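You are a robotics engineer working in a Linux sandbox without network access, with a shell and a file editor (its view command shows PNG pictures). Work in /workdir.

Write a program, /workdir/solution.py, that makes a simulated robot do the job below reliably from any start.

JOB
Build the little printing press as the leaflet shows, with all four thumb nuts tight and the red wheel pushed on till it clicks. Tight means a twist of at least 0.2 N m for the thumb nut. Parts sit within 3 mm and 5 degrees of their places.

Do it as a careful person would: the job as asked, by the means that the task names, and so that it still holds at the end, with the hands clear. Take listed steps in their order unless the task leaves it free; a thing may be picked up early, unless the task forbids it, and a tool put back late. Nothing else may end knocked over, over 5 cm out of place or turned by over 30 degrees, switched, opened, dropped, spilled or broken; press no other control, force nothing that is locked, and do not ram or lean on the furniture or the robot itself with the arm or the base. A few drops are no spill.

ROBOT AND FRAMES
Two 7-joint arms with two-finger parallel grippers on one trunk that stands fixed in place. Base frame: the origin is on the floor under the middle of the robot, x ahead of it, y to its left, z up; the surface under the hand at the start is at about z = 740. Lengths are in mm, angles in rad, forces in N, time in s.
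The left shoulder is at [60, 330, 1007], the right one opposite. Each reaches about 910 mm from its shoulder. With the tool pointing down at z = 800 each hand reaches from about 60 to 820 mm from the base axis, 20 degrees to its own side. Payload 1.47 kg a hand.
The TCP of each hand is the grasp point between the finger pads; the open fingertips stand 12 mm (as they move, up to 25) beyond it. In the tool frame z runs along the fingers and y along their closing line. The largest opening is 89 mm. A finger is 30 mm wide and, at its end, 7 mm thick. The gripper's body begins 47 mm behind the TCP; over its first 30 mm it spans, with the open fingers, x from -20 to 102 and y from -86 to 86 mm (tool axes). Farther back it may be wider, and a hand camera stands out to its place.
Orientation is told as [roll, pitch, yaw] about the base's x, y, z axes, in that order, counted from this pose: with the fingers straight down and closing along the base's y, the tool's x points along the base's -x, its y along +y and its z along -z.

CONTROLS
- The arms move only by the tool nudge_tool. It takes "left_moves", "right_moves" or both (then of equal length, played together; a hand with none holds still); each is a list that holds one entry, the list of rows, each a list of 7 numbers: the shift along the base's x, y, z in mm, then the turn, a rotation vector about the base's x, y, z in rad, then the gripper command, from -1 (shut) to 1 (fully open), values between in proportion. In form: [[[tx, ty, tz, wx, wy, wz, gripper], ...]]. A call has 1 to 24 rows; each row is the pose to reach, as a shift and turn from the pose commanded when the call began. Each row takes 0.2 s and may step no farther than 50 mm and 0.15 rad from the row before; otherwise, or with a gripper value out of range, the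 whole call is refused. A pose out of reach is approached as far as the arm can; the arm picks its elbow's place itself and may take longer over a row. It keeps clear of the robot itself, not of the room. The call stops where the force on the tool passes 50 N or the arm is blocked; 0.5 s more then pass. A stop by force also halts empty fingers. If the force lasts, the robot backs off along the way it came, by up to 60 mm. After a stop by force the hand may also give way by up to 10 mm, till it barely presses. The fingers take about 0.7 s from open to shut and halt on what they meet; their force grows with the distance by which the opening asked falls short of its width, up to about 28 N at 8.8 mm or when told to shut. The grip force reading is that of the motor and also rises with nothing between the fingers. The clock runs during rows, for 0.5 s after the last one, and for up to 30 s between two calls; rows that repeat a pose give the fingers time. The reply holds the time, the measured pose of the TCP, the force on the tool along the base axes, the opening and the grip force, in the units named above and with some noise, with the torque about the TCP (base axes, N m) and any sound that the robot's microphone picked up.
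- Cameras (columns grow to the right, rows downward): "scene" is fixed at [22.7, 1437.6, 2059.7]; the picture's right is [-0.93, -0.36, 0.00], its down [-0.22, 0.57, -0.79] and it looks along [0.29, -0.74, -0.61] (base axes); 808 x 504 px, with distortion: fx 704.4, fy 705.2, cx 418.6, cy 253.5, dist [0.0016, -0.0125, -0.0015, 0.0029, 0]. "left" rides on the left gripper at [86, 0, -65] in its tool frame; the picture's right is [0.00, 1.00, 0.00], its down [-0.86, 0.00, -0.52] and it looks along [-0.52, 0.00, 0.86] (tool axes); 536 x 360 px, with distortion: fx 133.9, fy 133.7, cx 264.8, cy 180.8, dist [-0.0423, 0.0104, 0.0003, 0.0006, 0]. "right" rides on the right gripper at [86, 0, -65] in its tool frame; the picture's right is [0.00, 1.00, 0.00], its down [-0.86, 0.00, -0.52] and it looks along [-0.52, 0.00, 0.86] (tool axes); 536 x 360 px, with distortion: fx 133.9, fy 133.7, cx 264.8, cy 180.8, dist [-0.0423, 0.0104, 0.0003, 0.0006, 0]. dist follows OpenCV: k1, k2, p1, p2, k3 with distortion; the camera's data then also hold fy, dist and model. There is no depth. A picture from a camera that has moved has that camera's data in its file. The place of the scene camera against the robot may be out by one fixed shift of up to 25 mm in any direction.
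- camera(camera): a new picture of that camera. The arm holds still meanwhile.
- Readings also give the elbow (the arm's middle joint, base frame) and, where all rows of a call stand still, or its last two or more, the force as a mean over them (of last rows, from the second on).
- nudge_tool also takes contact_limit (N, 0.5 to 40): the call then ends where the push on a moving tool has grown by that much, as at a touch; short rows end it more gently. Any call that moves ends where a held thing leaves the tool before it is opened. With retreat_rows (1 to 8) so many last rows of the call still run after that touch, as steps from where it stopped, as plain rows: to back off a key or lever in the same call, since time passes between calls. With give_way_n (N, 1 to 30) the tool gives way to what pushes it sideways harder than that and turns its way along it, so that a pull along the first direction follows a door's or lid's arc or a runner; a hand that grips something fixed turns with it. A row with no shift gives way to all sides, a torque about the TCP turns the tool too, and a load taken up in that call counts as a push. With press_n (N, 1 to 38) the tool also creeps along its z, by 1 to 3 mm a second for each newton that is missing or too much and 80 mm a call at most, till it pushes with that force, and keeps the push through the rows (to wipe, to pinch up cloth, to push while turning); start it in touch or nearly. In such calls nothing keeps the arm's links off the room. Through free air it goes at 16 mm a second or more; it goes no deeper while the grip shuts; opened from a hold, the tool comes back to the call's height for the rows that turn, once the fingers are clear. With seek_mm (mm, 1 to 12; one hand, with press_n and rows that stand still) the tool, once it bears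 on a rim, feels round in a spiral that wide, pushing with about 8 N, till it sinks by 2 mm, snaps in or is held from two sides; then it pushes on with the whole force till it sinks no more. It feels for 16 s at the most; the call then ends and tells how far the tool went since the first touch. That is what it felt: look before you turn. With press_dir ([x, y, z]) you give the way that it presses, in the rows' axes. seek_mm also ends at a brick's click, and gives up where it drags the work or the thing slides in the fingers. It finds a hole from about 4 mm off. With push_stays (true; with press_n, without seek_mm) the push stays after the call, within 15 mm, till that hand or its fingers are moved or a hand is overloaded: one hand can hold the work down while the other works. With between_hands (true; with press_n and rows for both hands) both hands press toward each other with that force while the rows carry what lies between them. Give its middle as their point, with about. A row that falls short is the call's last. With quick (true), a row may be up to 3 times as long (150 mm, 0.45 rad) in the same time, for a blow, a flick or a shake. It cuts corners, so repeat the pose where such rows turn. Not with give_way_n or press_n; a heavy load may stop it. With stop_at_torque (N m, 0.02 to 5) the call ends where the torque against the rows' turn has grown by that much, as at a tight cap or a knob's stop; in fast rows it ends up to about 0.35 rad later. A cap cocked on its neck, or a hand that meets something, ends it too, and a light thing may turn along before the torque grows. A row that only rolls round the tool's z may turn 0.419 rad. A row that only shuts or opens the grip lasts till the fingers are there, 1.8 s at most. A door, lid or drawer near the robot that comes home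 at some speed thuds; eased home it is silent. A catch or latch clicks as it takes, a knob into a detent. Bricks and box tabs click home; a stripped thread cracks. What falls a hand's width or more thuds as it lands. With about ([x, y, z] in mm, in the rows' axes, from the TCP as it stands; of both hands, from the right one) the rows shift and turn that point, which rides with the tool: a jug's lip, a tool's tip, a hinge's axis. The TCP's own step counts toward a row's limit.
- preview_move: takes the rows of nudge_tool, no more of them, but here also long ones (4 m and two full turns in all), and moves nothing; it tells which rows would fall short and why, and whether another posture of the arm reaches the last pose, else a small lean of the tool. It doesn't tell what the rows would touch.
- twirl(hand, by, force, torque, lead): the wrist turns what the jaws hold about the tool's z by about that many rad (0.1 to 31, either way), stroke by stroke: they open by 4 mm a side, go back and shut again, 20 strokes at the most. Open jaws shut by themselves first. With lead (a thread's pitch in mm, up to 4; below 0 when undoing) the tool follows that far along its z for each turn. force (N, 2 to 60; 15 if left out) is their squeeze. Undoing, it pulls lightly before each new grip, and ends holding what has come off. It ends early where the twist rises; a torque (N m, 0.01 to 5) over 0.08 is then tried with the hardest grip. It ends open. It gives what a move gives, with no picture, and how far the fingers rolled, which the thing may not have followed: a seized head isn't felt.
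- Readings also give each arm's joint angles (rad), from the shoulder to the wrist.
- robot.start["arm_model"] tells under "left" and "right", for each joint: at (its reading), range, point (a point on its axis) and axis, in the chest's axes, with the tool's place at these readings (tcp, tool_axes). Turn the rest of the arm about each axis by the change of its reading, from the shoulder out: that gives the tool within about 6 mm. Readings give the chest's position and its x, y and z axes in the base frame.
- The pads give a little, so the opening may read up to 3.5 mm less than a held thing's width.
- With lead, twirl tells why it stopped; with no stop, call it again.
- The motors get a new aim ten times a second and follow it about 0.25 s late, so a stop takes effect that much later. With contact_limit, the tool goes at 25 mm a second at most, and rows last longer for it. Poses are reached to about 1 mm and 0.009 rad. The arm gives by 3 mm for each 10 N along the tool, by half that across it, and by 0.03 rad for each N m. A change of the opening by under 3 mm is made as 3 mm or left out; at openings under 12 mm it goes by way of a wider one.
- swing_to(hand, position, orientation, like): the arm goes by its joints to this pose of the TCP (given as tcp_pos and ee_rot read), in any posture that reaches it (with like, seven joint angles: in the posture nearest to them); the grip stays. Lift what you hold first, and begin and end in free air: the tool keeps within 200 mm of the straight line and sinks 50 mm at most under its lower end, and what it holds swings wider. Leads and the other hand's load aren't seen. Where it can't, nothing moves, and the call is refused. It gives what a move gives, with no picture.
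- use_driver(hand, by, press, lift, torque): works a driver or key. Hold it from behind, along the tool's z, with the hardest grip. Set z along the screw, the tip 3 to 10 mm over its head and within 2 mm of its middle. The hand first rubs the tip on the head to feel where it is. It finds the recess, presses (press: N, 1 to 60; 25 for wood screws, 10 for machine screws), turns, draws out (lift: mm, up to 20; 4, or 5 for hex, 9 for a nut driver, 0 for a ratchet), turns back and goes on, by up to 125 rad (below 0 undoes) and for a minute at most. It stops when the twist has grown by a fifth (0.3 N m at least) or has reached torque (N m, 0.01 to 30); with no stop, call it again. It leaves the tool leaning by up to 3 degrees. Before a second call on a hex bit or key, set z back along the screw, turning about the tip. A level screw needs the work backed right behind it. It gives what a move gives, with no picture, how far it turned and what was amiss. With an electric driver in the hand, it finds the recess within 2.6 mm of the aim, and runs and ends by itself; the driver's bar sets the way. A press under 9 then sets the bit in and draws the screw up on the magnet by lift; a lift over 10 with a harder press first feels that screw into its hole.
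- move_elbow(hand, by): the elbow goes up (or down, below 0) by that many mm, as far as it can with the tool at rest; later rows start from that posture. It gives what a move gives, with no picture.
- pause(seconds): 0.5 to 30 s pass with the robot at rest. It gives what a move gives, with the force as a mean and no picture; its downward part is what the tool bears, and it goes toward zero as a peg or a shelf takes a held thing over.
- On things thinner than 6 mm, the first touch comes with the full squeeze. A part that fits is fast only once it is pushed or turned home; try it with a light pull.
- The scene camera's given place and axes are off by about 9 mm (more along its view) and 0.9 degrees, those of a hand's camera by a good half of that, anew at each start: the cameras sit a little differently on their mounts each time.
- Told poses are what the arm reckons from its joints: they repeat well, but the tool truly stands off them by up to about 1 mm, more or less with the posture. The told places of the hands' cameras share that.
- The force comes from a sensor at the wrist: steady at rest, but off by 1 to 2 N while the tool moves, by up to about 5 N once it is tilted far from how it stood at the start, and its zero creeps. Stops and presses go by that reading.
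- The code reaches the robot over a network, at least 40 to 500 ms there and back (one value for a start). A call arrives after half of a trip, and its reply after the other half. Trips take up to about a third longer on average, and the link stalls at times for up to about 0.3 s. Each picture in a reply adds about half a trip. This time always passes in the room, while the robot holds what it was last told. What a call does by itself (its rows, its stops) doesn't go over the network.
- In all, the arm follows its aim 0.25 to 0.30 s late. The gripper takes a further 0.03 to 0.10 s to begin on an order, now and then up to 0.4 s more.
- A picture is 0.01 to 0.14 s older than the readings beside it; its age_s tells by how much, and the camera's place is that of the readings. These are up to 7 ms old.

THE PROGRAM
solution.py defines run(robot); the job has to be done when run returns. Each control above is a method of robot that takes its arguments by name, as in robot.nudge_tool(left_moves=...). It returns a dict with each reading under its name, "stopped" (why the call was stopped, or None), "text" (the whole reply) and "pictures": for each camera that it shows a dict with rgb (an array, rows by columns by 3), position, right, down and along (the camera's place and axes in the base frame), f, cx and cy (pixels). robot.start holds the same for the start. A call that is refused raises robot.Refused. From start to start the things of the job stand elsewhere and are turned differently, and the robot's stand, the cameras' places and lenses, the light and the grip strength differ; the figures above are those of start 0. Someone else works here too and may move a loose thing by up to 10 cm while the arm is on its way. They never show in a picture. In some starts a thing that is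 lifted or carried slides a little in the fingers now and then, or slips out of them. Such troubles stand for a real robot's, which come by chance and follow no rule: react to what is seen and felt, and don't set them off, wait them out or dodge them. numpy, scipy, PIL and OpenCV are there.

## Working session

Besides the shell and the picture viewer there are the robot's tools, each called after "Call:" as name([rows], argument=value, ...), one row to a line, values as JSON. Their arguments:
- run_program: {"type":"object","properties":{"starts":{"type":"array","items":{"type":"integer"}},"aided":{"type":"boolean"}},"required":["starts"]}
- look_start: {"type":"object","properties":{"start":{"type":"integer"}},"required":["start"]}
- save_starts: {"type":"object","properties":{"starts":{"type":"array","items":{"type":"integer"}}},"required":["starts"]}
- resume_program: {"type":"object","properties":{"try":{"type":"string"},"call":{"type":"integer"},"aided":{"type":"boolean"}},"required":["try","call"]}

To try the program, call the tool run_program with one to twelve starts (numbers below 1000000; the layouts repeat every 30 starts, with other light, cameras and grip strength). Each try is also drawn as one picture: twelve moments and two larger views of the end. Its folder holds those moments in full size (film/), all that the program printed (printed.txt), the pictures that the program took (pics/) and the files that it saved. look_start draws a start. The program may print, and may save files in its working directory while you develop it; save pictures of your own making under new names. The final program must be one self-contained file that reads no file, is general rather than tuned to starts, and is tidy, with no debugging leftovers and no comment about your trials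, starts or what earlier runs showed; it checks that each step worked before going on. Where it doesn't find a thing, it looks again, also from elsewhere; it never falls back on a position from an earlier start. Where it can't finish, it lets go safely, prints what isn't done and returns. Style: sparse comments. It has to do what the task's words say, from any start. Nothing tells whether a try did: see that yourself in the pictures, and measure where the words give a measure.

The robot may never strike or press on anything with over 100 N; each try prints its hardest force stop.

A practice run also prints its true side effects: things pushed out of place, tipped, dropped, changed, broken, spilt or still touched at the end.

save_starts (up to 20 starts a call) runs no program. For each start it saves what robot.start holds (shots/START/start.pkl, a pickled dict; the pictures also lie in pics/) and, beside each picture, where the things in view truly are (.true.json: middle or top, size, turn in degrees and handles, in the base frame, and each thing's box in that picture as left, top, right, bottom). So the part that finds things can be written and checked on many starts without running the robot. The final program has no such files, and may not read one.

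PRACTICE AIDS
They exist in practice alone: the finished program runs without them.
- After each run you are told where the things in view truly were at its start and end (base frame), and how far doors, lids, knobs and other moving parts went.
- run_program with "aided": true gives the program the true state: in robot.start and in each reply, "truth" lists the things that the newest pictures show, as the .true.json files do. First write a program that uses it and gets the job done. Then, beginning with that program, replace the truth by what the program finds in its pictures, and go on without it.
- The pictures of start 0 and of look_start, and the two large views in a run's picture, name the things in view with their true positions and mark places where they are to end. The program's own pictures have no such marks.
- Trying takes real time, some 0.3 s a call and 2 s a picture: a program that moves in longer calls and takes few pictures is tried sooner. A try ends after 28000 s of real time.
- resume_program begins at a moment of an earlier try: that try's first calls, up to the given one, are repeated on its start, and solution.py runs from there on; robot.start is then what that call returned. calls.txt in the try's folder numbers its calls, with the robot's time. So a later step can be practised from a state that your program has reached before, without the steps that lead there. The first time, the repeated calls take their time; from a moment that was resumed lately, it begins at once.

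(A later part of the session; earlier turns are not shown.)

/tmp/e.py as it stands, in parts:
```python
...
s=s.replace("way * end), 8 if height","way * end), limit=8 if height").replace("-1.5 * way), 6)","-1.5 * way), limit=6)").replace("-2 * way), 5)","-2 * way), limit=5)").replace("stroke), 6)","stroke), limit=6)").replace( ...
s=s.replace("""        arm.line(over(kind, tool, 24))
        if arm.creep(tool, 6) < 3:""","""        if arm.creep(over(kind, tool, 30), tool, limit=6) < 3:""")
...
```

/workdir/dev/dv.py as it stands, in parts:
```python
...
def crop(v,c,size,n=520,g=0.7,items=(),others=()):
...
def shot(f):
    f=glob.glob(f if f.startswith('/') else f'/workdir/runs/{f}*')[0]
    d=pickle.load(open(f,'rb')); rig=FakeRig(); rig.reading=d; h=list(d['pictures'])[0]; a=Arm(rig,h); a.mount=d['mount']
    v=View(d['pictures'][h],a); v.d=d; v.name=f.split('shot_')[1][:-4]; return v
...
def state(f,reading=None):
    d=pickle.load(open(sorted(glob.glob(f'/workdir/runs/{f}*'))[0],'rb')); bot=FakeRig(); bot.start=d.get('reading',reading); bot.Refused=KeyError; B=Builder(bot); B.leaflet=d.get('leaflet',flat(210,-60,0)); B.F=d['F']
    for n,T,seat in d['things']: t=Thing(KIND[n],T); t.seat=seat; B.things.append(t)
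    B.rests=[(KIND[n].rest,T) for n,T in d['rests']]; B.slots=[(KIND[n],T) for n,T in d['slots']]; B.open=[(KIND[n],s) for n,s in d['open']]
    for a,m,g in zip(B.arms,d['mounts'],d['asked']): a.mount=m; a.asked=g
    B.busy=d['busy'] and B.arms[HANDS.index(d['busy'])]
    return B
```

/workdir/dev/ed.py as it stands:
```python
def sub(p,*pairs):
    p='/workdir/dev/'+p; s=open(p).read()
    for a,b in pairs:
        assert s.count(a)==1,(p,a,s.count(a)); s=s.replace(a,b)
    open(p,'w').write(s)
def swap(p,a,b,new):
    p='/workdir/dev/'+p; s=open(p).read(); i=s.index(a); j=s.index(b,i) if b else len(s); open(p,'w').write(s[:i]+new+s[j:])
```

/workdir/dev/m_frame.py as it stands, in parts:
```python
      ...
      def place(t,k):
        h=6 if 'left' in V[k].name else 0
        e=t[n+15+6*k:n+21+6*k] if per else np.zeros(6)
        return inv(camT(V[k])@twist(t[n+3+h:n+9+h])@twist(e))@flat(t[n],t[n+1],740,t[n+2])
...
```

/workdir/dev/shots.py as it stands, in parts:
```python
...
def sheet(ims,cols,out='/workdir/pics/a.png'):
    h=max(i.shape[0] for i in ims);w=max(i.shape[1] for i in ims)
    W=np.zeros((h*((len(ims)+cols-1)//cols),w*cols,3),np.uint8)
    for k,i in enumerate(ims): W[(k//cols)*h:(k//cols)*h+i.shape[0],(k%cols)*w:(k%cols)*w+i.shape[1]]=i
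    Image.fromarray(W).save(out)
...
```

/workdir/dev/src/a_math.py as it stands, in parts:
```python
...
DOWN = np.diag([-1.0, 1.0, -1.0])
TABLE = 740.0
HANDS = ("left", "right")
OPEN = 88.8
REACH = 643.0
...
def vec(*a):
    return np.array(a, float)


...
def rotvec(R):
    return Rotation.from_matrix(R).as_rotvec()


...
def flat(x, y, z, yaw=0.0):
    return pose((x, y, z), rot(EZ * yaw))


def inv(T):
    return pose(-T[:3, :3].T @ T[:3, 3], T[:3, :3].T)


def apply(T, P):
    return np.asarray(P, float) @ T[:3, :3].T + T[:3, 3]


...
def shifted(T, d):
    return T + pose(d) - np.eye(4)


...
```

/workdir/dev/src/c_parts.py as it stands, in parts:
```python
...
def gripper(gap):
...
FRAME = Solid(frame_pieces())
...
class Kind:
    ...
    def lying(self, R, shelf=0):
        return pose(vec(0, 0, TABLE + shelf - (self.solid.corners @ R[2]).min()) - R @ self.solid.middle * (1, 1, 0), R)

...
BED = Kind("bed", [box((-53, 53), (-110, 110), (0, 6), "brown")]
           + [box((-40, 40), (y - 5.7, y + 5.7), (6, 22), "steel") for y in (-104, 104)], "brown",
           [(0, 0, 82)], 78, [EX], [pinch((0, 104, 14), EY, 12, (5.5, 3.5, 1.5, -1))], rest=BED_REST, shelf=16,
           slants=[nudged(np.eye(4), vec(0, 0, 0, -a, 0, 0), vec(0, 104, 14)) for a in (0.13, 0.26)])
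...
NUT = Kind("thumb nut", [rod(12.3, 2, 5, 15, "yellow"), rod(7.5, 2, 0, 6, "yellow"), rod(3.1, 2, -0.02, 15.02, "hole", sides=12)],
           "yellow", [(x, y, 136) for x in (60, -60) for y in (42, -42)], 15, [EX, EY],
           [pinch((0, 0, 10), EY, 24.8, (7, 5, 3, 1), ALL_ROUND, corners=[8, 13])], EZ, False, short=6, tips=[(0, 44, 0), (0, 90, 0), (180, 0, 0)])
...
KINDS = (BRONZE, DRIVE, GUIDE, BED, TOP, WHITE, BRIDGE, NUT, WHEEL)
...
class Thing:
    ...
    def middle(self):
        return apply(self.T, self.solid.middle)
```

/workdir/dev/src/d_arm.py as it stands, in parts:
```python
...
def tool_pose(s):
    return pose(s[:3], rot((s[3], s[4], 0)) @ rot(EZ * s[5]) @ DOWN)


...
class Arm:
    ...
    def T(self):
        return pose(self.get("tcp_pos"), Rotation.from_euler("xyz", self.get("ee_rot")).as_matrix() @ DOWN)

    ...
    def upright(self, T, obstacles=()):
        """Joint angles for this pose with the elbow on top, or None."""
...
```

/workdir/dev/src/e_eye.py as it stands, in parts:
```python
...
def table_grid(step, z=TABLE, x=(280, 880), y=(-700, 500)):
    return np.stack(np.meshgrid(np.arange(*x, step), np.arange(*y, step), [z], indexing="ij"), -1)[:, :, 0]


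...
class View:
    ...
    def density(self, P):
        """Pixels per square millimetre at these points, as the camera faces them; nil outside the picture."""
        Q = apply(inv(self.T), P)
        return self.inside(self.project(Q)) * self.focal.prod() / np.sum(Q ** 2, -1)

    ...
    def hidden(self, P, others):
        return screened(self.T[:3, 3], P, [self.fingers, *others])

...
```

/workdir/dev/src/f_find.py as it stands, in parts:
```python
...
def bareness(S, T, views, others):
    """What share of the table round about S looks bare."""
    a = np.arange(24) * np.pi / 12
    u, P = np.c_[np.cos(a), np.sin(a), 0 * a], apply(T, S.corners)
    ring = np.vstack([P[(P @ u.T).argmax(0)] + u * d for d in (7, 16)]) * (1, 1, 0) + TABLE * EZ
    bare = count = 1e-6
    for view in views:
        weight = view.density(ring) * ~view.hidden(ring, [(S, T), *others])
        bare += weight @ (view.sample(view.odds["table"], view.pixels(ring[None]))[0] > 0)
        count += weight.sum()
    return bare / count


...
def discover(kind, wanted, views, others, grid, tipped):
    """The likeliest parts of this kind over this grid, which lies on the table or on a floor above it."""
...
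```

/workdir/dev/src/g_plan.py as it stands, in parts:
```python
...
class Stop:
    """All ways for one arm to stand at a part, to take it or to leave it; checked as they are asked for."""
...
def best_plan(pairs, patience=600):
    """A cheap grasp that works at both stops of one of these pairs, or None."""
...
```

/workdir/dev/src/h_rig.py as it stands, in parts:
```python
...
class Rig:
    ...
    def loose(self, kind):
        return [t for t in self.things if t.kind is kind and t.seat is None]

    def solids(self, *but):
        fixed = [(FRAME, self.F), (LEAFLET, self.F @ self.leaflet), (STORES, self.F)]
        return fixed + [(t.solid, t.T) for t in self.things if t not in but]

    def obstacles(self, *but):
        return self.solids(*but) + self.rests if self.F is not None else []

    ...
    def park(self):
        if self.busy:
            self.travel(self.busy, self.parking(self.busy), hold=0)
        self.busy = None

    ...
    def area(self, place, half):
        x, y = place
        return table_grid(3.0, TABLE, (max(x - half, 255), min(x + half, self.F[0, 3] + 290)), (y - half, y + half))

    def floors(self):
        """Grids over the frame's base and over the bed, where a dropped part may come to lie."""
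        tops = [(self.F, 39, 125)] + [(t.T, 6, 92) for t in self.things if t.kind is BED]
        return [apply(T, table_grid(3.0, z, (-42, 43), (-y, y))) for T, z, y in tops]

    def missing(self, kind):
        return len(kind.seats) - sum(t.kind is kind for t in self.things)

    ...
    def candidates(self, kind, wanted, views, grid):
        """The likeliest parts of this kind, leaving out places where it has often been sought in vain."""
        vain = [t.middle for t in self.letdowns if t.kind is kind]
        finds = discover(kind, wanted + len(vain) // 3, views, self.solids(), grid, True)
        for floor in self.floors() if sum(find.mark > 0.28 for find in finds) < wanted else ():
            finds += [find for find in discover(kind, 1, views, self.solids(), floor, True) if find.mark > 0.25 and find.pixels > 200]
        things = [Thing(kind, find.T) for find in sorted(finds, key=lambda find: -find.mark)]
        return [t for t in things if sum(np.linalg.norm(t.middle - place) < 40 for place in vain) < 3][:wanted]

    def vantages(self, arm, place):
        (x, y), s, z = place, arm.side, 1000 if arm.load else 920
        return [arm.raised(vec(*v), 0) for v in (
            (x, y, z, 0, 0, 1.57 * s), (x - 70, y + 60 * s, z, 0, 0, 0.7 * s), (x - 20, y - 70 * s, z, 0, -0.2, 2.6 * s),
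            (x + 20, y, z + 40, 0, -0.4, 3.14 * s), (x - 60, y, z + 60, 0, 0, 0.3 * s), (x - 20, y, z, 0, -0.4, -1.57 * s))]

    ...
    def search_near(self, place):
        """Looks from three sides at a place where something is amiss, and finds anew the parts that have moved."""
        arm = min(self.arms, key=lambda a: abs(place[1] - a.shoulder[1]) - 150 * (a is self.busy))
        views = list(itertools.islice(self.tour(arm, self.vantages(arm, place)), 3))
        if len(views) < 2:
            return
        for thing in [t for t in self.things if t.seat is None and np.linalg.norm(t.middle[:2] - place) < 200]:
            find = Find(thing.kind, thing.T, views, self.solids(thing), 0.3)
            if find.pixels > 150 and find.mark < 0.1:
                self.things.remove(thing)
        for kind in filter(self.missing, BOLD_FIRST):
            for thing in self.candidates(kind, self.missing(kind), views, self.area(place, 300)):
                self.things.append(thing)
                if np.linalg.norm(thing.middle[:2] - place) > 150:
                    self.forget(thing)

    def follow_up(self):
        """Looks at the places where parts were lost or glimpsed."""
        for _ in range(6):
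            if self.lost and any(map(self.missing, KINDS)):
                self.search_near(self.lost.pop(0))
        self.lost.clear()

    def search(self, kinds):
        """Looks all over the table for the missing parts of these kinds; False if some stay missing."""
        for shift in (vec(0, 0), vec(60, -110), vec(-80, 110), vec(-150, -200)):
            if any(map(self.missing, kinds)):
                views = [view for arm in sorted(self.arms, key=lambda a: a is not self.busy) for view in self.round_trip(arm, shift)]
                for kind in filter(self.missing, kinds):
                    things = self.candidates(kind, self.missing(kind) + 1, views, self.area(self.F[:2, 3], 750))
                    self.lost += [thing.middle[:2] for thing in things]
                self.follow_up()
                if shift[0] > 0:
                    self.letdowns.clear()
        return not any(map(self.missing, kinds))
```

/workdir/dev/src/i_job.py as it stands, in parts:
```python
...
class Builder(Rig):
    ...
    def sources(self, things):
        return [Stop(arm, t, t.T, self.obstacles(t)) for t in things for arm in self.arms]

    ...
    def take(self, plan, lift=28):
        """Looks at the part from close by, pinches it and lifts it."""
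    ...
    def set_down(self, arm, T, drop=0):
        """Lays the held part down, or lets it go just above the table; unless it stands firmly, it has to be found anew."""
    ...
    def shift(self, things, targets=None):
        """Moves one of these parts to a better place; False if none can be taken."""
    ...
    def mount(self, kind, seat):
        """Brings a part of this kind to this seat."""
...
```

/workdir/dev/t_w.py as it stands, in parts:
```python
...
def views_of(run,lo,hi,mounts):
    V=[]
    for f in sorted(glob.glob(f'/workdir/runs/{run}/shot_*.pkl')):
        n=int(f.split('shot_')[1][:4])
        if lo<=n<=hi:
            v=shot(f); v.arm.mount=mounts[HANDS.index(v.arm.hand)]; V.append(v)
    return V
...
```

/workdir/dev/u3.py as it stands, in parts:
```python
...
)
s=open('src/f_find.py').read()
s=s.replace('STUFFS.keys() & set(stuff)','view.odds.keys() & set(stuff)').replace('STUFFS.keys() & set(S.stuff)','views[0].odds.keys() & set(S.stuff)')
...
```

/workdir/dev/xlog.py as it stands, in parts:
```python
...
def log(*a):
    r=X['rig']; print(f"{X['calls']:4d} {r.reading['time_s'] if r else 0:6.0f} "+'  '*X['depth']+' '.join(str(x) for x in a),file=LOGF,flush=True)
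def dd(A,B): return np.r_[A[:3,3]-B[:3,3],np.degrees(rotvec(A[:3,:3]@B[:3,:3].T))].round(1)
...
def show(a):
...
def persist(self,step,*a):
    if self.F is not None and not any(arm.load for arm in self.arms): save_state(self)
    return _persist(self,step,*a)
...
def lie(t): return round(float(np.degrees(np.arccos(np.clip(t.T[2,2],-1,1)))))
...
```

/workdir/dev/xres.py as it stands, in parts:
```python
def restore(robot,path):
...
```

View /workdir/pics/a.png

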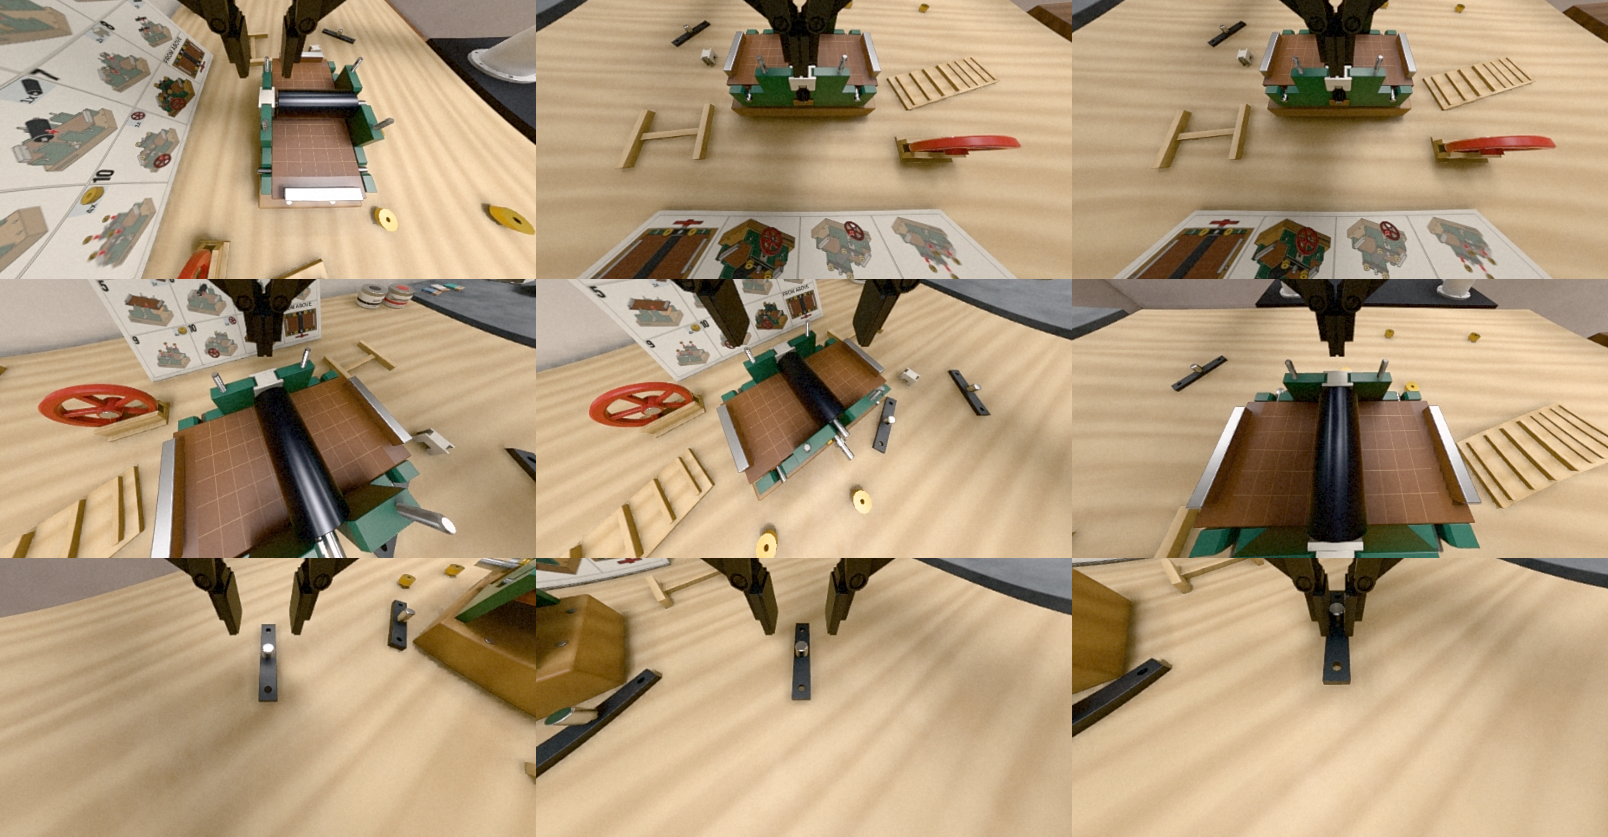

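```bash
cd /workdir/dev; export OMP_NUM_THREADS=1 OPENBLAS_NUM_THREADS=1; cat > t_x.py <<'E'
from dv import *
ims=[]
for r,n in (('037_start1104','0291'),('037_start1104','0391'),('037_start1104','0436'),('037_start1104','0441'),('037_start1104','0239'),('037_start1104','0266')):
    v=shot(r+'/shot_'+n); h=v.arm.hand; d=v.d
    print(n,h,dd(v.arm.mount,np.eye(4)) if 0 else np.r_[v.arm.mount[:3,3],rotvec(v.arm.mount[:3,:3])*1000], (inv(v.tool)@v.told)[:3,3])
    S=gripper(round(v.gap))[1]; fin=v.fingers; S2=gripper(round(v.gap))[0]; v.fingers=(S,flat(0,0,-5000))
    ims.append(crop(v,apply(v.tool,(0,0,15)),110,520,0.45,[(S2,v.tool),(FRAME,d['F'])]))
sheet(ims,3,'/workdir/pics/a.png')
E
python t_x.py; cd /workdir/runs/037_start1104;  awk '$1>=28 && $1<=236' log.txt | grep -E "take|creep|held|set_in" | cut -c1-150 | head -60
```

```text
0291 right [-3.95  0.52 -2.81 -0.78 -5.89  5.53] [ 86.61   0.47 -63.75]
0391 right [-3.95  0.52 -2.81 -0.78 -5.89  5.53] [ 86.32   0.2  -63.44]
0436 right [-3.95  0.52 -2.81 -0.78 -5.89  5.53] [ 86.38  -0.46 -63.97]
0441 right [-3.95  0.52 -2.81 -0.78 -5.89  5.53] [ 86.51  -0.63 -64.87]
0239 left [-0.15 -5.12 -8.4  -2.93  6.92  2.66] [ 85.98   0.34 -65.27]
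0266 right [-3.95  0.52 -2.81 -0.78 -5.89  5.53] [ 86.22  -0.04 -64.33]
  31     78     creep [-0.1  0.5 -0.5] [ 0.3 -0.4  0.1] 
  33     82     held gap 18.9 
  33     82   set_in <right bronze bearing@[461. -80. 750.] w18.7 gap43 d2 [ -0.   0. -93.]->[ -0.   0. -90.]> 0
  40     99     creep [-0.2 -0.2  0.5] [ 0.2 -0.3  0.1] 
  46    109   take <right bronze bearing@[ 467. -370.  750.] w18.7 gap43 d2 [ -0.  -0. 168.]->[ -0.   0. -90.]>
  51    124     creep [-0.1 -0.3  0.4] [-0.1 -0.2  0.4] 
  53    127     held gap 18.9 
  53    127   set_in <right bronze bearing@[ 468. -369.  750.] w18.7 gap43 d2 [ -0.   0. 168.]->[ -0.   0. -90.]> 1
  61    147     creep [ 0.1 -0.4 -0.2] [ 0.2 -0.4  0.2] 
  67    157   take <right drive roller@[650.  76. 766.] w36 gap60 d0 [   0.  -10. -164.]->[ -0. -10. 180.]>
  71    171     creep [-0.6 -0.1 -0.1] [0.5 0.  0.1] 
  73    175     held gap 36.0 
  73    175   set_in <right drive roller@[650.  76. 766.] w36 gap60 d0 [   0.  -10. -164.]->[ -0. -10. 180.]> 0
  80    193     creep [0.3 0.3 1.8] [-0.9  0.   3.9] 
  83    197   take <left guide roller@[625. 217. 757.] w18 gap42 d0 [ 0.  0. 16.]->[-6.  0. -0.]>
  90    215     creep [-0.2  0.3  0. ] [ 0.3 -0.3 -0.1] 
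  92    219     held gap 18.0 
  92    219   set_in <left guide roller@[625. 216. 757.] w18 gap42 d0 [ 0. -0. 15.]->[-6.  0. -0.]> 0
  98    232     creep [1.  0.2 1.6] [-0.3  0.2  0.9] STOP
 101    236   take <left guide roller@[612. 265. 757.] w18 gap28 d0 [  -1.    5. -164.]->[-30.  -5.   1.]>
 105    250     creep [ 0.3 -0.1 -0. ] [-0.2  0.   0.1] 
 107    254     held gap 18.0 
 107    254   set_in <left guide roller@[611. 265. 757.] w18 gap28 d0 [  -1.    5. -164.]->[-30.  -5.   1.]> 1
 115    276     creep [ 0.9 -0.4  1.9] [-0.2 -1.1  1. ] STOP
 118    280   take <right bed@[ 794. -247.  760.] w12 gap36 d0 [  -5.  -10. -177.]->[ -0. -10. 180.]>
 122    292   take <right bed@[ 792. -246.  757.] w12 gap36 d0 [  -4.  -11. -177.]->[ -0. -10. 180.]>
 125    300     creep [ 0.4 -0.2  0.3] [0.  0.1 0.2] 
 127    303     held gap 12.1 
 127    303   set_in <right bed@[ 792. -245.  757.] w12 gap36 d0 [  -4.  -11. -177.]->[ -0. -10. 180.]> 0
 134    320     creep [-0.2  0.5  1.9] [ 0.9 -0.1  3.1] 
 136    326     creep [-0.4  0.1  1.9] [ 1.9  0.3 -1. ] 
 138    332     creep [-0.2  0.   1.8] [ 2.1  0.2 -0.9] 
 140    338     creep [ 0.1 -0.2  1.8] [-0.3  0.1  0.1] 
 142    342     creep [-0.5  0.   1.7] [-0.1 -0.2 -1.9] STOP
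 150    355     creep [ 0.5 -0.  34.4] [ 1.6  0.4 -0.6] STOP
 152    362     creep [ 0.3 -0.4 28.5] [-0.1 -0.3 -0.5] STOP
 154    370     creep [-0.8  1.   6.3] [-1.   0.4  1.1] STOP
 156    376     creep [0.  0.2 6.3] [ 0.6  0.9 -3.2] STOP
 158    379     creep [0.8 0.2 6.7] [ 2.5  1.3 -2.4] STOP
 160    386     creep [-0.8  0.8  6.9] [ 0.   0.9 -1.9] STOP
 162    389     creep [ 0.5 -0.3  6.9] [ 1.2  0.3 -2.1] STOP
 170    402     creep [ 0.3  0.3 35.9] [0.5 0.3 0. ] STOP
 172    409     creep [-0.1 -0.1 27.4] [ 1.2  0.7 -0.2] STOP
 174    416     creep [ 0.2 -0.  14.5] [-0.7 -0.7  2.1] STOP
 176    419     creep [-0.8  0.1 10.1] [-1.4 -1.5 -1.3] STOP
 178    426     creep [ 0.1 -0.2 10.3] [ 0.4 -0.5 -2.1] STOP
 180    432     creep [ 0.3 -0.1 11.1] [-0.9 -0.5 -1. ] STOP
 182    438     creep [-0.3  0.2 12.4] [-0.7 -0.3 -1.6] STOP
 184    444     creep [-0.2 -0.2 13.5] [ 1.   0.2 -2.4] STOP
 186    447     creep [ 0.   0.3 14.7] [-1.1  0.3 -0.2] STOP
 188    450     creep [ 0.   0.4 15. ] [-1.2 -1.   0.4] STOP
 195    464     creep [ 0.4 -0.4  1.7] [ 0.1 -0.7  2.9] 
 197    468   take <right bed@[ 793. -245.  756.] w12 gap36 d0 [   1.  -15. -178.]->[ -0. -15. 180.]>
 200    471   take <right bed@[ 794. -244.  757.] w12 gap36 d0 [  -3.  -15. -175.]->[ -0. -15. 180.]>
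 203    480     creep [ 0.5  0.4 -0.6] [ 0.5 -0.2  0.2] 
 205    484     held gap 12.1 
 205    484   set_in <right bed@[ 794. -244.  757.] w12 gap36 d0 [  -3.  -15. -175.]->[ -0. -15. 180.]> 0
 212    500     creep [-0.3 -0.8  2.8] [-0.2  0.2  0. ] STOP
 214    504     creep [-0.6  0.9  2.5] [ 0.7  0.5 -1.7] STOP
 216    510     creep [-0.1 -0.1 -0.2] [-0.3  0.1  0.3] 
```

View /workdir/pics/a.png

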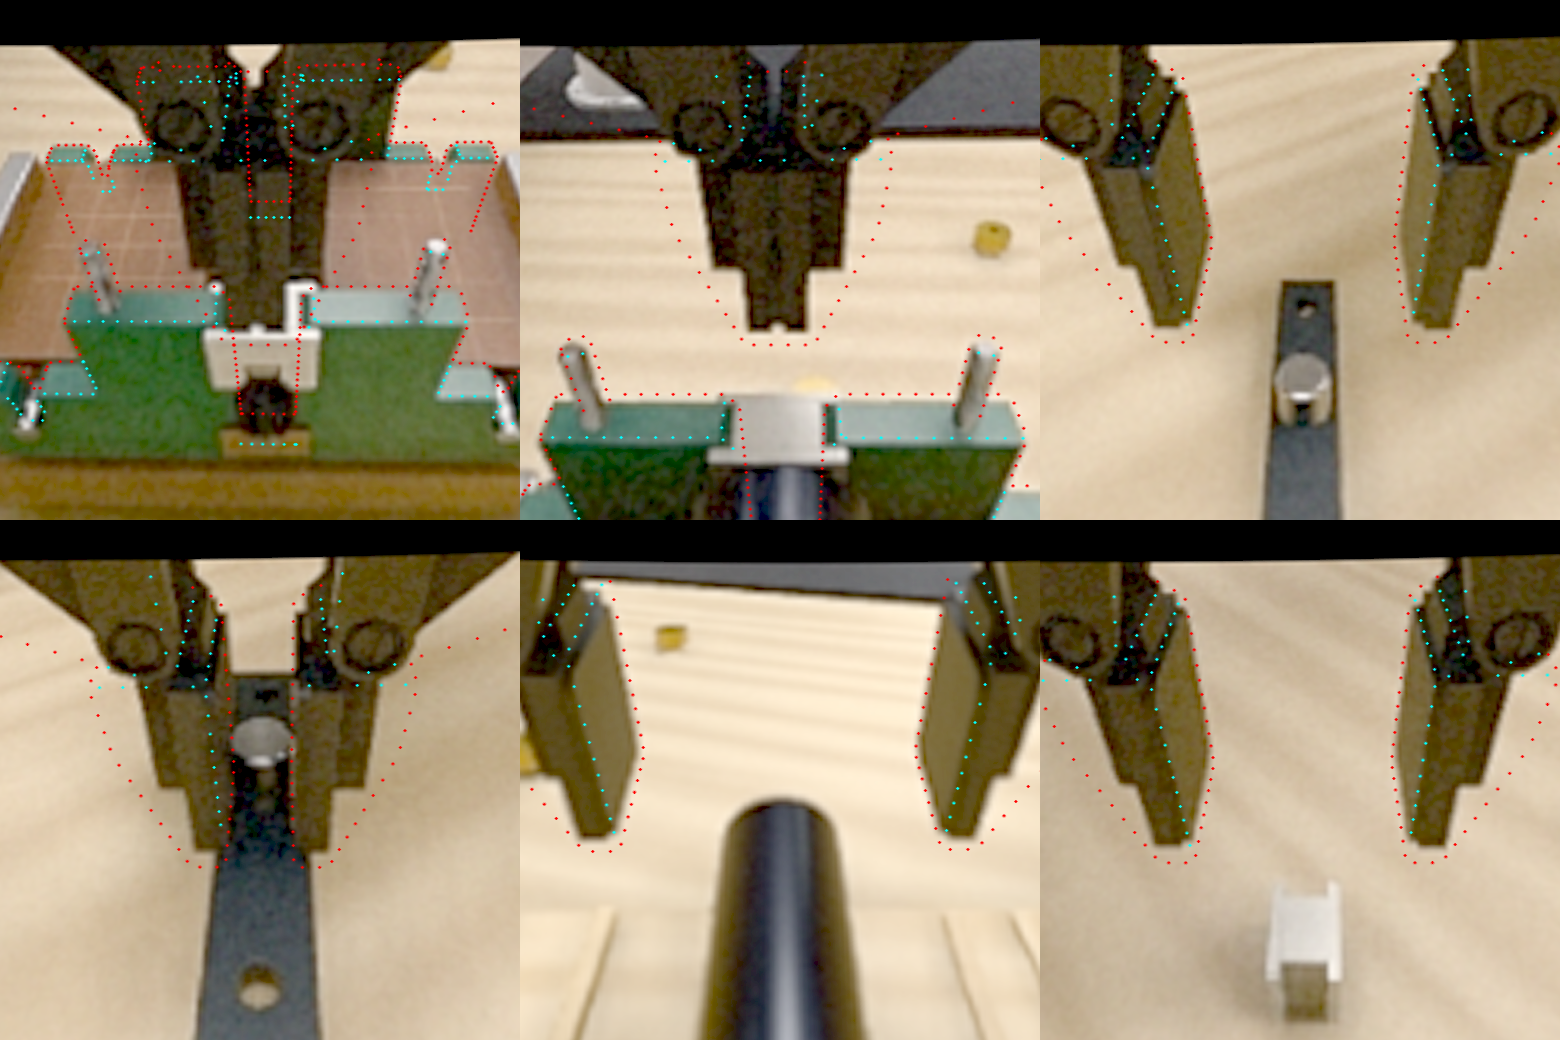

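```bash
cd /workdir/runs; for d in 034_* 036_* 037_*; do echo -n "$d: "; awk '/push_home white/{p=1} p&&/push (left|right)/{h=$4; l=$0; sub(/.*push (left|right) /,"",l)} p&&/creep/{s=$0; sub(/.*creep /,"",s); gsub(/[][]/," ",s); split(s,a," "); c=$1; z=a[3]; f=a[6]; p=0; w=1} w&&/pushed|!!/{printf "%s z%s f%s n%d %s| ", substr(h,1,1), z, f, $1-c, ($0~/pushed/?"":"FAIL"); w=0}' $d/log.txt; echo; done
```

```text
034_start1022: r z1.8 f2.9 n6 | r z1.7 f2.1 n6 | 
034_start1025: r z1.9 f2.9 n7 | r z1.9 f2.4 n5 | 
034_start1026: r z2.2 f0.2 n8 | r z2.2 f3.2 n5 | 
034_start1028: r z1.6 f2.7 n6 | r z1.4 f2.5 n6 | 
034_start1029: l z3.2 f3.5 n6 | l z2.6 f3.4 n6 | 
034_start1030: r z1.3 f2.6 n7 | r z0.9 f2.5 n6 | 
034_start1032: r z2.1 f0.7 n9 | r z2.1 f2.5 n7 | 
034_start1034: l z1.4 f1.7 n8 | r z1.7 f2.2 n6 | 
034_start1042: r z2.6 f3.3 n7 | r z2.4 f3.7 n5 | 
034_start1048: 
036_start1050: r z2.3 f3.2 n7 | r z2.3 f2.9 n5 | 
036_start1051: r z2. f2.5 n8 | r z1.8 f3.7 n5 | 
036_start1053: r z1.4 f1.3 n8 | r z1. f2.4 n7 | 
036_start1057: r z1.6 f2.8 n8 | r z1.5 f3.6 n5 | 
036_start1059: l z1.4 f1.8 n8 | l z1.2 f3.4 n7 | 
036_start1061: r z2.3 f2.7 n7 | r z2. f3.9 n6 | 
036_start1064: l z1.8 f2.4 n8 | r z1.3 f2.2 n6 | 
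036_start1067: r z2.1 f2.8 n8 | l z0.8 f1.8 n8 | 
036_start1069: r z1.5 f2.4 n9 | l z3.6 f0.3 n8 | 
036_start1078: r z1.7 f3.7 n7 | r z1.6 f2.9 n6 | 
037_start1084: l z1.8 f1.9 n8 | r z1.9 f2.9 n6 | 
037_start1093: l z1.5 f1.6 n8 | l z0.9 f2.4 n6 | 
037_start1095: r z2.1 f2.8 n7 | r z1.6 f3.7 n5 | 
037_start1096: l z1.7 f2.8 n7 | r z1.2 f2.7 n7 | 
037_start1098: l z1.6 f1.5 n8 | r z2. f3. n6 | 
037_start1099: r z2.9 f2.8 n8 | l z1.4 f2.8 n8 | 
037_start1100: r z2.1 f2.8 n7 | l z1.1 f2.7 n7 | 
037_start1101: r z2.3 f2.6 n8 | r z2.3 f3.9 n5 | 
037_start1103: r z1.8 f2.7 n7 | r z1.7 f2.6 n6 | 
037_start1104: r z-0. f0. n9 FAIL| r z-0.7 f0.2 n9 FAIL| r z0.8 f0.1 n10 FAIL| r z0.5 f-0.2 n10 FAIL| l z2.4 f2.8 n8 | r z-0.3 f0.2 n9 FAIL| r z0.4 f0.1 n8 FAIL| l z1.9 f2.9 n7 | 
037_start1106: r z1.8 f2. n7 | r z1.9 f3.4 n5 | 
037_start1107: r z1.6 f2.9 n7 | r z1.7 f2.7 n5 | 
```

```bash
cd /workdir/dev; export OMP_NUM_THREADS=1 OPENBLAS_NUM_THREADS=1; cat t_w.py | head -20; ls /workdir/runs/037_start1096 | grep -E "search" | tr '\n' ' ' | sed 's/shot_//g; s/.pkl//g'; awk '$1>=60 && $1<=110' /workdir/runs/037_start1096/log.txt | cut -c1-200
```

```text
from dv import *
def views_of(run,lo,hi,mounts):
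    V=[]
    for f in sorted(glob.glob(f'/workdir/runs/{run}/shot_*.pkl')):
        n=int(f.split('shot_')[1][:4])
        if lo<=n<=hi:
            v=shot(f); v.arm.mount=mounts[HANDS.index(v.arm.hand)]; V.append(v)
    return V
if __name__=='__main__':
    B=state('026_start79/state_0029'); V=views_of('026_start79',0,29,[a.mount for a in B.arms])
    others=[(FRAME,B.F),(BACKDROP,B.F)]+[(t.solid,t.T) for t in B.things if t.kind in BOLD_FIRST[:6]]
    masks={v:v.uncovered(others) for v in V}
    for p in itertools.islice(peaks('white',B.area(B.F[:2,3],690)+13*EZ,20,V,masks.values()),8):
        f=identify(WHITE,p,V,masks,others,False)
        print(p,f.T[:3,3].round(),'sup %.2f col %.2f px %d mark %.2f bare %.2f'%(f.support,f.colour,f.pixels,f.mark,bareness(WHITE.solid,f.T,f.views,others)),round(BACKDROP.distances(apply(inv(B.F),p[None]))[0]))
    ims=[]
    for c in ((872,-204,753),(550,-488,753)):
        for v in sorted(V,key=lambda v:-v.density(np.array([c],float))[0])[:2]: ims.append(crop(v,c,220,330))
    cv2.imwrite('/workdir/pics/a.png',np.hstack(ims)[...,::-1])
0074_left_search_near 0076_left_search_near 0078_left_search_near 0177_right_search_near 0179_right_search_near 0181_right_search_near 0215_left_search_near 0217_left_search_near 0219_left_search_near 0540_left_search 0542_left_search 0544_left_search 0546_left_search 0550_left_search 0554_right_search 0556_right_search 0558_right_search 0560_right_search 0562_right_search 0564_right_search 0568_right_search 0570_right_search 0572_right_search 0574_right_search 0576_right_search 0578_right_search 0583_left_search 0585_left_search 0587_left_search 0589_left_search 0591_left_search 0593_left_search 0597_left_search 0599_left_search 0601_left_search 0603_left_search 0605_left_search 0607_left_search 0610_right_search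 0612_right_search 0614_right_search 0616_right_search 0618_right_search 0620_right_search 0624_right_search 0626_right_search 0628_right_search 0630_right_search 0632_right_search 0637_left_search 0639_left_search 0641_left_search 0643_left_search 0647_left_search 0649_left_search   60    154     creep [ 0.  -0.5 -0.4] [ 0.1  0.4 -0.2] 
  62    158     held gap 23.2 
  62    158   set_down left 0.0
  69    177     .. nudge_tool stop= stopped in row 14 (left hand): the held thing left the tool; the commanded pose is now the measured one heard= thud  [('left', array([362.,  40., 927.]), array([-0.
  69    177     !! Trouble the thumb nut slipped
  69    177 forget thumb nut@[369.  40. 905.]
  69    177 search_near [369.  40.]
  72    184   swing left
  78    194   near [369.  40.] [] missing ['thumb nut']
  78    194 shift
  78    194 mount bronze bearing 0
  78    194   take <left bronze bearing@[ 488. -223.  750.] w18.7 gap43 d4 [ -2.  -5. 156.]->[-5.  0. 90.]>
  81    200     examine 0.32 [ 0.4  0.2 -0.1  0.  -0.   0.2] 
  82    206     creep [-0.8  0.  -0.1] [-0.1  0.2  0.1] 
  84    210     held gap 18.9 
  84    210   set_in <left bronze bearing@[ 488. -223.  750.] w18.7 gap43 d4 [ -2.  -5. 157.]->[-5.  0. 90.]> 0
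  87    216     load 0.63 [ 0.   0.1 -0.2  0.  -0.1  0. ] 
  87    216     frame [-0.2 -0.1  0.1]
  91    227     creep [ 0.   0.9 -0.3] [ 0.9 -0.5  0. ] 
  97    236 frame [-0.1  0.1 -0.1]
  97    236 gauge [-0.5  0.1 -3.6] 0.62 2.7 
  97    236 mount bronze bearing 1
  97    236   take <right bronze bearing@[622. -98. 750.] w18.7 gap43 d2 [  -0.    0. -122.]->[ -0.   0. -90.]>
 101    245     examine 0.46 [ 0.2 -0.3  0.1  0.  -0.  -0.2] 
 102    250     creep [-0.5 -0.4  0.3] [-0.2 -0.3  0.4] 
 104    254     held gap 18.9 
 104    254   set_in <right bronze bearing@[622. -98. 750.] w18.7 gap43 d2 [  -0.    0. -122.]->[ -0.   0. -90.]> 1
 107    259     load 0.68 [-0.  -0.6  0.1  0.  -0.1 -0.1] 
 107    259     frame [-0.9  0.   0.3]
```

```bash
cd /workdir/dev; export OMP_NUM_THREADS=1 OPENBLAS_NUM_THREADS=1; rm -rf src_old7; cp -r src src_old7; cat > e1.py <<'E'
from ed import sub
sub('src/f_find.py',("""        weight = view.density(ring) * ~view.hidden(ring, [(S, T), *others])
""","""        weight = view.density(ring) * ~view.hidden(ring, [(S, T), *others]) * (ring[:, 0] > BRINK)
"""))
sub('src/a_math.py',("TABLE = 740.0\n","TABLE = 740.0\nBRINK = 240.0\n"))
sub('src/h_rig.py',("(max(x - half, 255), min","(max(x - half, BRINK), min"),
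('''    def floors(self):
        """Grids over the frame's base and over the bed, where a dropped part may come to lie."""
        tops = [(self.F, 39, 125)] + [(t.T, 6, 92) for t in self.things if t.kind is BED]
        return [apply(T, table_grid(3.0, z, (-42, 43), (-y, y))) for T, z, y in tops]
''','''    def floors(self, kind):
        """Grids over the frame's base and the bed, where a dropped part may lie, and the robot's stand, where a nut may roll."""
        tops = [(self.F, 39, 125)] + [(t.T, 6, 92) for t in self.things if t.kind is BED]
        stand = [table_grid(3.0, TABLE, (40, BRINK + 10), (-420, 420))] * (kind is NUT)
        return [apply(T, table_grid(3.0, z, (-42, 43), (-y, y))) for T, z, y in tops] + stand
'''),("for floor in self.floors() if","for floor in self.floors(kind) if"))
E
python e1.py; cat > t_x.py <<'E'
from t_w import *
B=state('037_start1096/state_0078') if glob.glob('/workdir/runs/037_start1096/state_0078*') else None
M=[a.mount for a in B.arms]
for lo,hi in ((70,78),(540,580),(583,632)):
    V=views_of('037_start1096',lo,hi,M); t=time.time()
    for f in discover(NUT,3,V,B.solids(),B.floors(NUT)[-1],True): print(lo,f.T[:3,3].round(1),f.T[2,:3],'sup %.2f col %.2f px %d mark %.2f'%(f.support,f.colour,f.pixels,f.mark))
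    print(time.time()-t)
th=Thing(NUT,f.T) 
for p in [(128,40),(60,0),(100,200),(150,-200),(200,330),(200,0),(60,150),(150,400)]:
    for R in NUT.lies:
        th=Thing(NUT,shifted(NUT.lying(R),vec(*p,0)))
        print(p,R[2,2].round(1),[bool(best_plan([(s,s)])) for s in B.sources([th])],end=' | ')
    print([[a.upright(tool_pose(s)) is not None for s in B.vantages(a,vec(*p))].count(True) for a in B.arms])
E
python t_x.py
```

```text
70 [128.2  40.1 755.1] [ 0. -0. -1.] sup 0.65 col 1.46 px 315 mark 0.39
70 [  57.2 -279.6  745.2] [-0.69 -0.    0.72] sup 0.31 col 2.65 px 46 mark 0.11
70 [  40.2 -288.4  745.2] [-0.69  0.    0.72] sup 0.31 col 2.91 px 43 mark 0.10
2.099979877471924
3.06731915473938
583 [125.9  40.4 754.9] [-0. -0. -1.] sup 0.49 col 1.50 px 74 mark 0.24
583 [ 88.8 370.1 740. ] [-0. -0.  1.] sup 0.42 col 2.18 px 49 mark 0.22
583 [  27.2 -288.9  740.1] [-0. -0.  1.] sup 0.41 col 2.89 px 47 mark 0.18
4.193176746368408
(128, 40) 1.0 [True, True] | (128, 40) 0.7 [True, True] | (128, 40) 0.0 [True, True] | (128, 40) -1.0 [True, True] | [0, 6]
(60, 0) 1.0 [True, True] | (60, 0) 0.7 [True, True] | (60, 0) 0.0 [True, True] | (60, 0) -1.0 [False, True] | [0, 6]
(100, 200) 1.0 [False, True] | (100, 200) 0.7 [True, True] | (100, 200) 0.0 [False, True] | (100, 200) -1.0 [False, True] | [0, 6]
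(150, -200) 1.0 [True, True] | (150, -200) 0.7 [True, True] | (150, -200) 0.0 [True, False] | (150, -200) -1.0 [True, True] | [1, 0]
(200, 330) 1.0 [False, True] | (200, 330) 0.7 [True, True] | (200, 330) 0.0 [True, True] | (200, 330) -1.0 [False, True] | [0, 5]
(200, 0) 1.0 [True, True] | (200, 0) 0.7 [True, True] | (200, 0) 0.0 [True, True] | (200, 0) -1.0 [True, True] | [5, 6]
(60, 150) 1.0 [True, True] | (60, 150) 0.7 [True, True] | (60, 150) 0.0 [False, True] | (60, 150) -1.0 [False, True] | [0, 6]
(150, 400) 1.0 [False, True] | (150, 400) 0.7 [True, True] | (150, 400) 0.0 [False, True] | (150, 400) -1.0 [False, True] | [0, 5]
```

```bash
cd /workdir/dev; cat xres.py x3.py | cut -c1-260; cat build.py; ls /workdir/runs/037_start1096 | grep state | head -5
```

```text
def restore(robot,path):
    d=pickle.load(open(path,'rb')); K={k.name:k for k in KINDS}
    class Fake: start=d['reading']
    B=Builder(Fake); B.robot=robot; B.reading.update(robot.start); B.leaflet=d['leaflet']; B.F=d['F']; X['rig']=B; X['calls']=int(path[-8:-4])
    for n,T,seat in d['things']: t=Thing(K[n],T); t.seat=seat; B.things.append(t)
    B.rests=[(K[n].rest,T) for n,T in d['rests']]; B.slots=[(K[n],T) for n,T in d['slots']]; B.open=[(K[n],s) for n,s in d['open']]
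    for a,m,g in zip(B.arms,d['mounts'],d['asked']): a.mount=m; a.asked=g
    B.busy=d['busy'] and B.arms[HANDS.index(d['busy'])]
    return B
def carry_on(B,n=99):
    try:
        while B.open and n:
            B.persist(B.fit,*B.open[0]); B.open.pop(0); n-=1
    except Stuck as e: print('stuck',e)
    log('end')
def run(robot):
    B=restore(robot,'/workdir/runs/034_start1034/state_0502.pkl'); X['calls']=607
    n=B.loose(NUT)[0]; n.T=B.seat_pose(NUT,3); B.forget(n); B.busy=B.arms[0]; B.arms[0].asked=OPEN
    carry_on(B); B.finish(); B.park()
import sys,glob
parts=[f for f in sorted(glob.glob('/workdir/dev/src/*.py'))]
extra=sys.argv[1:]
txt=''.join(open(f).read() for f in parts)+''.join('\n\n'+open('/workdir/dev/'+f).read() for f in extra)
open('/workdir/solution.py','w').write(txt)
compile(txt,'solution.py','exec'); print(len(txt.splitlines()),'lines')
state_0025.pkl
state_0078.pkl
state_0097.pkl
state_0120.pkl
state_0137.pkl
```

```bash
cd /workdir/dev; export OMP_NUM_THREADS=1 OPENBLAS_NUM_THREADS=1; cat > e1.py <<'E'
from ed import sub
sub('src/h_rig.py',("""        arm = min(self.arms, key=lambda a: abs(place[1] - a.shoulder[1]) - 150 * (a is self.busy))
        views = list(itertools.islice""","""        cramped = {a: sum(a.upright(tool_pose(s)) is not None for s in self.vantages(a, place)) < 3 for a in self.arms}
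        arm = min(self.arms, key=lambda a: (cramped[a], abs(place[1] - a.shoulder[1]) - 150 * (a is self.busy)))
        views = list(itertools.islice"""),
("""                self.follow_up()
                if shift[0] > 0:
                    self.letdowns.clear()
""","""                if shift[0] > 0:
                    self.lost += [vec(BRINK, y) for y in (130, -130)]
                self.follow_up()
                if shift[0] > 0:
                    self.letdowns.clear()
"""))
E
python e1.py; cat > x3.py <<'E'
def run(robot):
    B=restore(robot,'/workdir/runs/037_start1096/state_0078.pkl')
    B.lost.append(vec(369,40)); B.follow_up(); log('missing',B.missing(NUT))
    B.persist(B.search,KINDS)
    n=min(B.loose(NUT),key=lambda t:t.middle[0]); log(show(n))
    B.persist(lambda: B.shift([min(B.loose(NUT),key=lambda t:t.middle[0])]))
    log([show(t) for t in B.loose(NUT)]); B.park()
E
python build.py xlog.py xres.py x3.py
```

```text
2192 lines
```

Call:
resume_program(try="037_start1096", call=78)

```text
start 1096: the program ran to its end; ended at 256 s after 23 calls; force stops 0; side effects: none; picture: runs/038_start1096/film.png
truly, at the start (base frame, mm): bronze bearing middle [623.0, -98.0, 750.0], turned 58.0 degrees; white bearing middle [483.0, -164.0, 753.0], turned -9.0 degrees; black bridge middle [480.0, -31.0, 753.0], turned -164.0 degrees; bronze bearing middle [489.0, -224.0, 750.0], turned 157.0 degrees; white bearing middle [595.0, -191.0, 753.0], turned -112.0 degrees; black bridge middle [560.0, -378.0, 753.0], turned 68.0 degrees; drive roller middle [654.0, 287.0, 766.0], turned -73.0 degrees; dark top roller middle [646.0, 363.0, 768.0], turned -73.0 degrees; orange guide roller middle [626.0, 427.0, 757.0], turned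 -73.0 degrees; orange guide roller middle [612.0, 475.0, 757.0], turned -73.0 degrees; brown press bed middle [736.0, -225.0, 763.0], turned -77.0 degrees; thumb nut middle [508.0, 106.0, 747.0], turned -112.0 degrees; thumb nut middle [760.0, 504.0, 747.0], turned 115.0 degrees; thumb nut middle [511.0, 413.0, 747.0], turned 61.0 degrees; red hand wheel middle [794.0, 252.0, 798.0], turned -110.0 degrees; roller rest middle [641.0, 377.0, 748.0], turned -73.0 degrees
truly, at the end (base frame, mm): bronze bearing middle [623.0, -98.0, 750.0], turned 58.0 degrees; white bearing middle [483.0, -164.0, 753.0], turned -9.0 degrees; black bridge middle [480.0, -31.0, 753.0], turned -164.0 degrees; bronze bearing middle [489.0, -224.0, 750.0], turned 157.0 degrees; white bearing middle [595.0, -191.0, 753.0], turned -112.0 degrees; black bridge middle [560.0, -378.0, 753.0], turned 68.0 degrees; drive roller middle [654.0, 287.0, 766.0], turned -73.0 degrees; dark top roller middle [646.0, 363.0, 768.0], turned -73.0 degrees; orange guide roller middle [626.0, 427.0, 757.0], turned -73.0 degrees; orange guide roller middle [613.0, 475.0, 757.0], turned -74.0 degrees; brown press bed middle [736.0, -225.0, 763.0], turned -77.0 degrees; thumb nut middle [370.0, 39.0, 747.0], turned -68.0 degrees; thumb nut middle [760.0, 504.0, 747.0], turned 115.0 degrees; thumb nut middle [511.0, 413.0, 747.0], turned 61.0 degrees; red hand wheel middle [794.0, 252.0, 798.0], turned -110.0 degrees; roller rest middle [641.0, 377.0, 748.0], turned -73.0 degrees
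```

```bash
cd /workdir/runs/038_start1096; cut -c1-200 log.txt
```

```text
  78    201 search_near [369.  40.]
  84    212   swing left
  86    214   near [369.  40.] ['thumb nut@[368.  41. 748.] lie0 '] missing []
  86    214 missing 0
  86    214 thumb nut@[368.  41. 748.]
  86    214 shift
  86    214   take <left thumb nut@[368.  41. 748.] w24.8 gap49 d0 [ -0.   0. -92.]->[ 0. -0.  0.]>
  89    223     examine 0.58 [ 0.1  0.1 -0.   0.   0.   0. ] 
  90    229     creep [-0.3  0.  -1. ] [-0.1  0.2  0.5] 
  92    232     held gap 23.2 
  92    232   set_down left 0.0
  96    244     load 0.72 [ 0.3 -0.  -0.1  0.  -0.1  0. ] 
  98    249     creep [-0.1 -0.8  4.1] [ 0.2 -0.2  0.5] STOP
 100    253 ['thumb nut@[510. 413. 748.]', 'thumb nut@[759. 505. 748.]', 'thumb nut@[507. 106. 747.]', 'thumb nut@[370.  40. 748.]']
```

```bash
cd /workdir/dev; cat > x3.py <<'E'
def run(robot):
    B=restore(robot,'/workdir/runs/037_start1096/state_0078.pkl')
    B.lost.append(vec(369,40)); B.follow_up()
    for spot,lost in (((120,40),[vec(369,40)]),((110,-170),[])):
        n=min(B.loose(NUT),key=lambda t:t.middle[0]); log(show(n))
        T=flat(*spot,TABLE)
        plan=best_plan([(s,Stop(s.arm,n,T,B.obstacles(n),24)) for s in B.sources([n])])
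        B.take(plan); B.set_down(plan.arm,plan.goal); B.things.remove(n); B.lost=lost; B.park()
        B.persist(B.search,KINDS)
        log([show(t) for t in B.loose(NUT)])
        B.persist(lambda: B.shift([min(B.loose(NUT),key=lambda t:t.middle[0])]))
        log([show(t) for t in B.loose(NUT)])
    B.park()
E
python build.py xlog.py xres.py x3.py
```

```text
2198 lines
```

Call:
resume_program(try="037_start1096", call=78)

```text
start 1096: the program crashed; ended at 318 s after 56 calls; force stops 0; side effects: none; picture: runs/039_start1096/film.png
truly, at the start (base frame, mm): bronze bearing middle [623.0, -98.0, 750.0], turned 58.0 degrees; white bearing middle [483.0, -164.0, 753.0], turned -9.0 degrees; black bridge middle [480.0, -31.0, 753.0], turned -164.0 degrees; bronze bearing middle [489.0, -224.0, 750.0], turned 157.0 degrees; white bearing middle [595.0, -191.0, 753.0], turned -112.0 degrees; black bridge middle [560.0, -378.0, 753.0], turned 68.0 degrees; drive roller middle [654.0, 287.0, 766.0], turned -73.0 degrees; dark top roller middle [646.0, 363.0, 768.0], turned -73.0 degrees; orange guide roller middle [626.0, 427.0, 757.0], turned -73.0 degrees; orange guide roller middle [612.0, 475.0, 757.0], turned -73.0 degrees; brown press bed middle [736.0, -225.0, 763.0], turned -77.0 degrees; thumb nut middle [508.0, 106.0, 747.0], turned -112.0 degrees; thumb nut middle [760.0, 504.0, 747.0], turned 115.0 degrees; thumb nut middle [511.0, 413.0, 747.0], turned 61.0 degrees; red hand wheel middle [794.0, 252.0, 798.0], turned -110.0 degrees; roller rest middle [641.0, 377.0, 748.0], turned -73.0 degrees
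truly, at the end (base frame, mm): white bearing middle [483.0, -164.0, 753.0], turned -9.0 degrees; black bridge middle [480.0, -31.0, 753.0], turned -164.0 degrees; bronze bearing middle [489.0, -224.0, 750.0], turned 157.0 degrees; white bearing middle [595.0, -191.0, 753.0], turned -112.0 degrees; black bridge middle [560.0, -378.0, 753.0], turned 68.0 degrees; drive roller middle [654.0, 287.0, 766.0], turned -73.0 degrees; dark top roller middle [646.0, 363.0, 768.0], turned -73.0 degrees; orange guide roller middle [626.0, 427.0, 757.0], turned -73.0 degrees; orange guide roller middle [613.0, 475.0, 757.0], turned -74.0 degrees; brown press bed middle [736.0, -225.0, 763.0], turned -77.0 degrees; thumb nut middle [508.0, 106.0, 747.0], turned -112.0 degrees; thumb nut middle [371.0, 40.0, 747.0], turned 3.0 degrees; thumb nut middle [760.0, 504.0, 747.0], turned 115.0 degrees; thumb nut middle [511.0, 413.0, 747.0], turned 61.0 degrees; red hand wheel middle [794.0, 252.0, 798.0], turned -110.0 degrees; roller rest middle [641.0, 377.0, 748.0], turned -73.0 degrees
Traceback (most recent call last):
  File "solution.py", line 2193, in run
    B.take(plan); B.set_down(plan.arm,plan.goal); B.things.remove(n); B.lost=lost; B.park()
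    ~~~~~~^^^^^^
  File "solution.py", line 2094, in g
    r=f(self,*a,**k)
  File "solution.py", line 1480, in take
    arm, thing = plan.arm, plan.thing
                 ^^^^^^^^
AttributeError: 'NoneType' object has no attribute 'arm'
```

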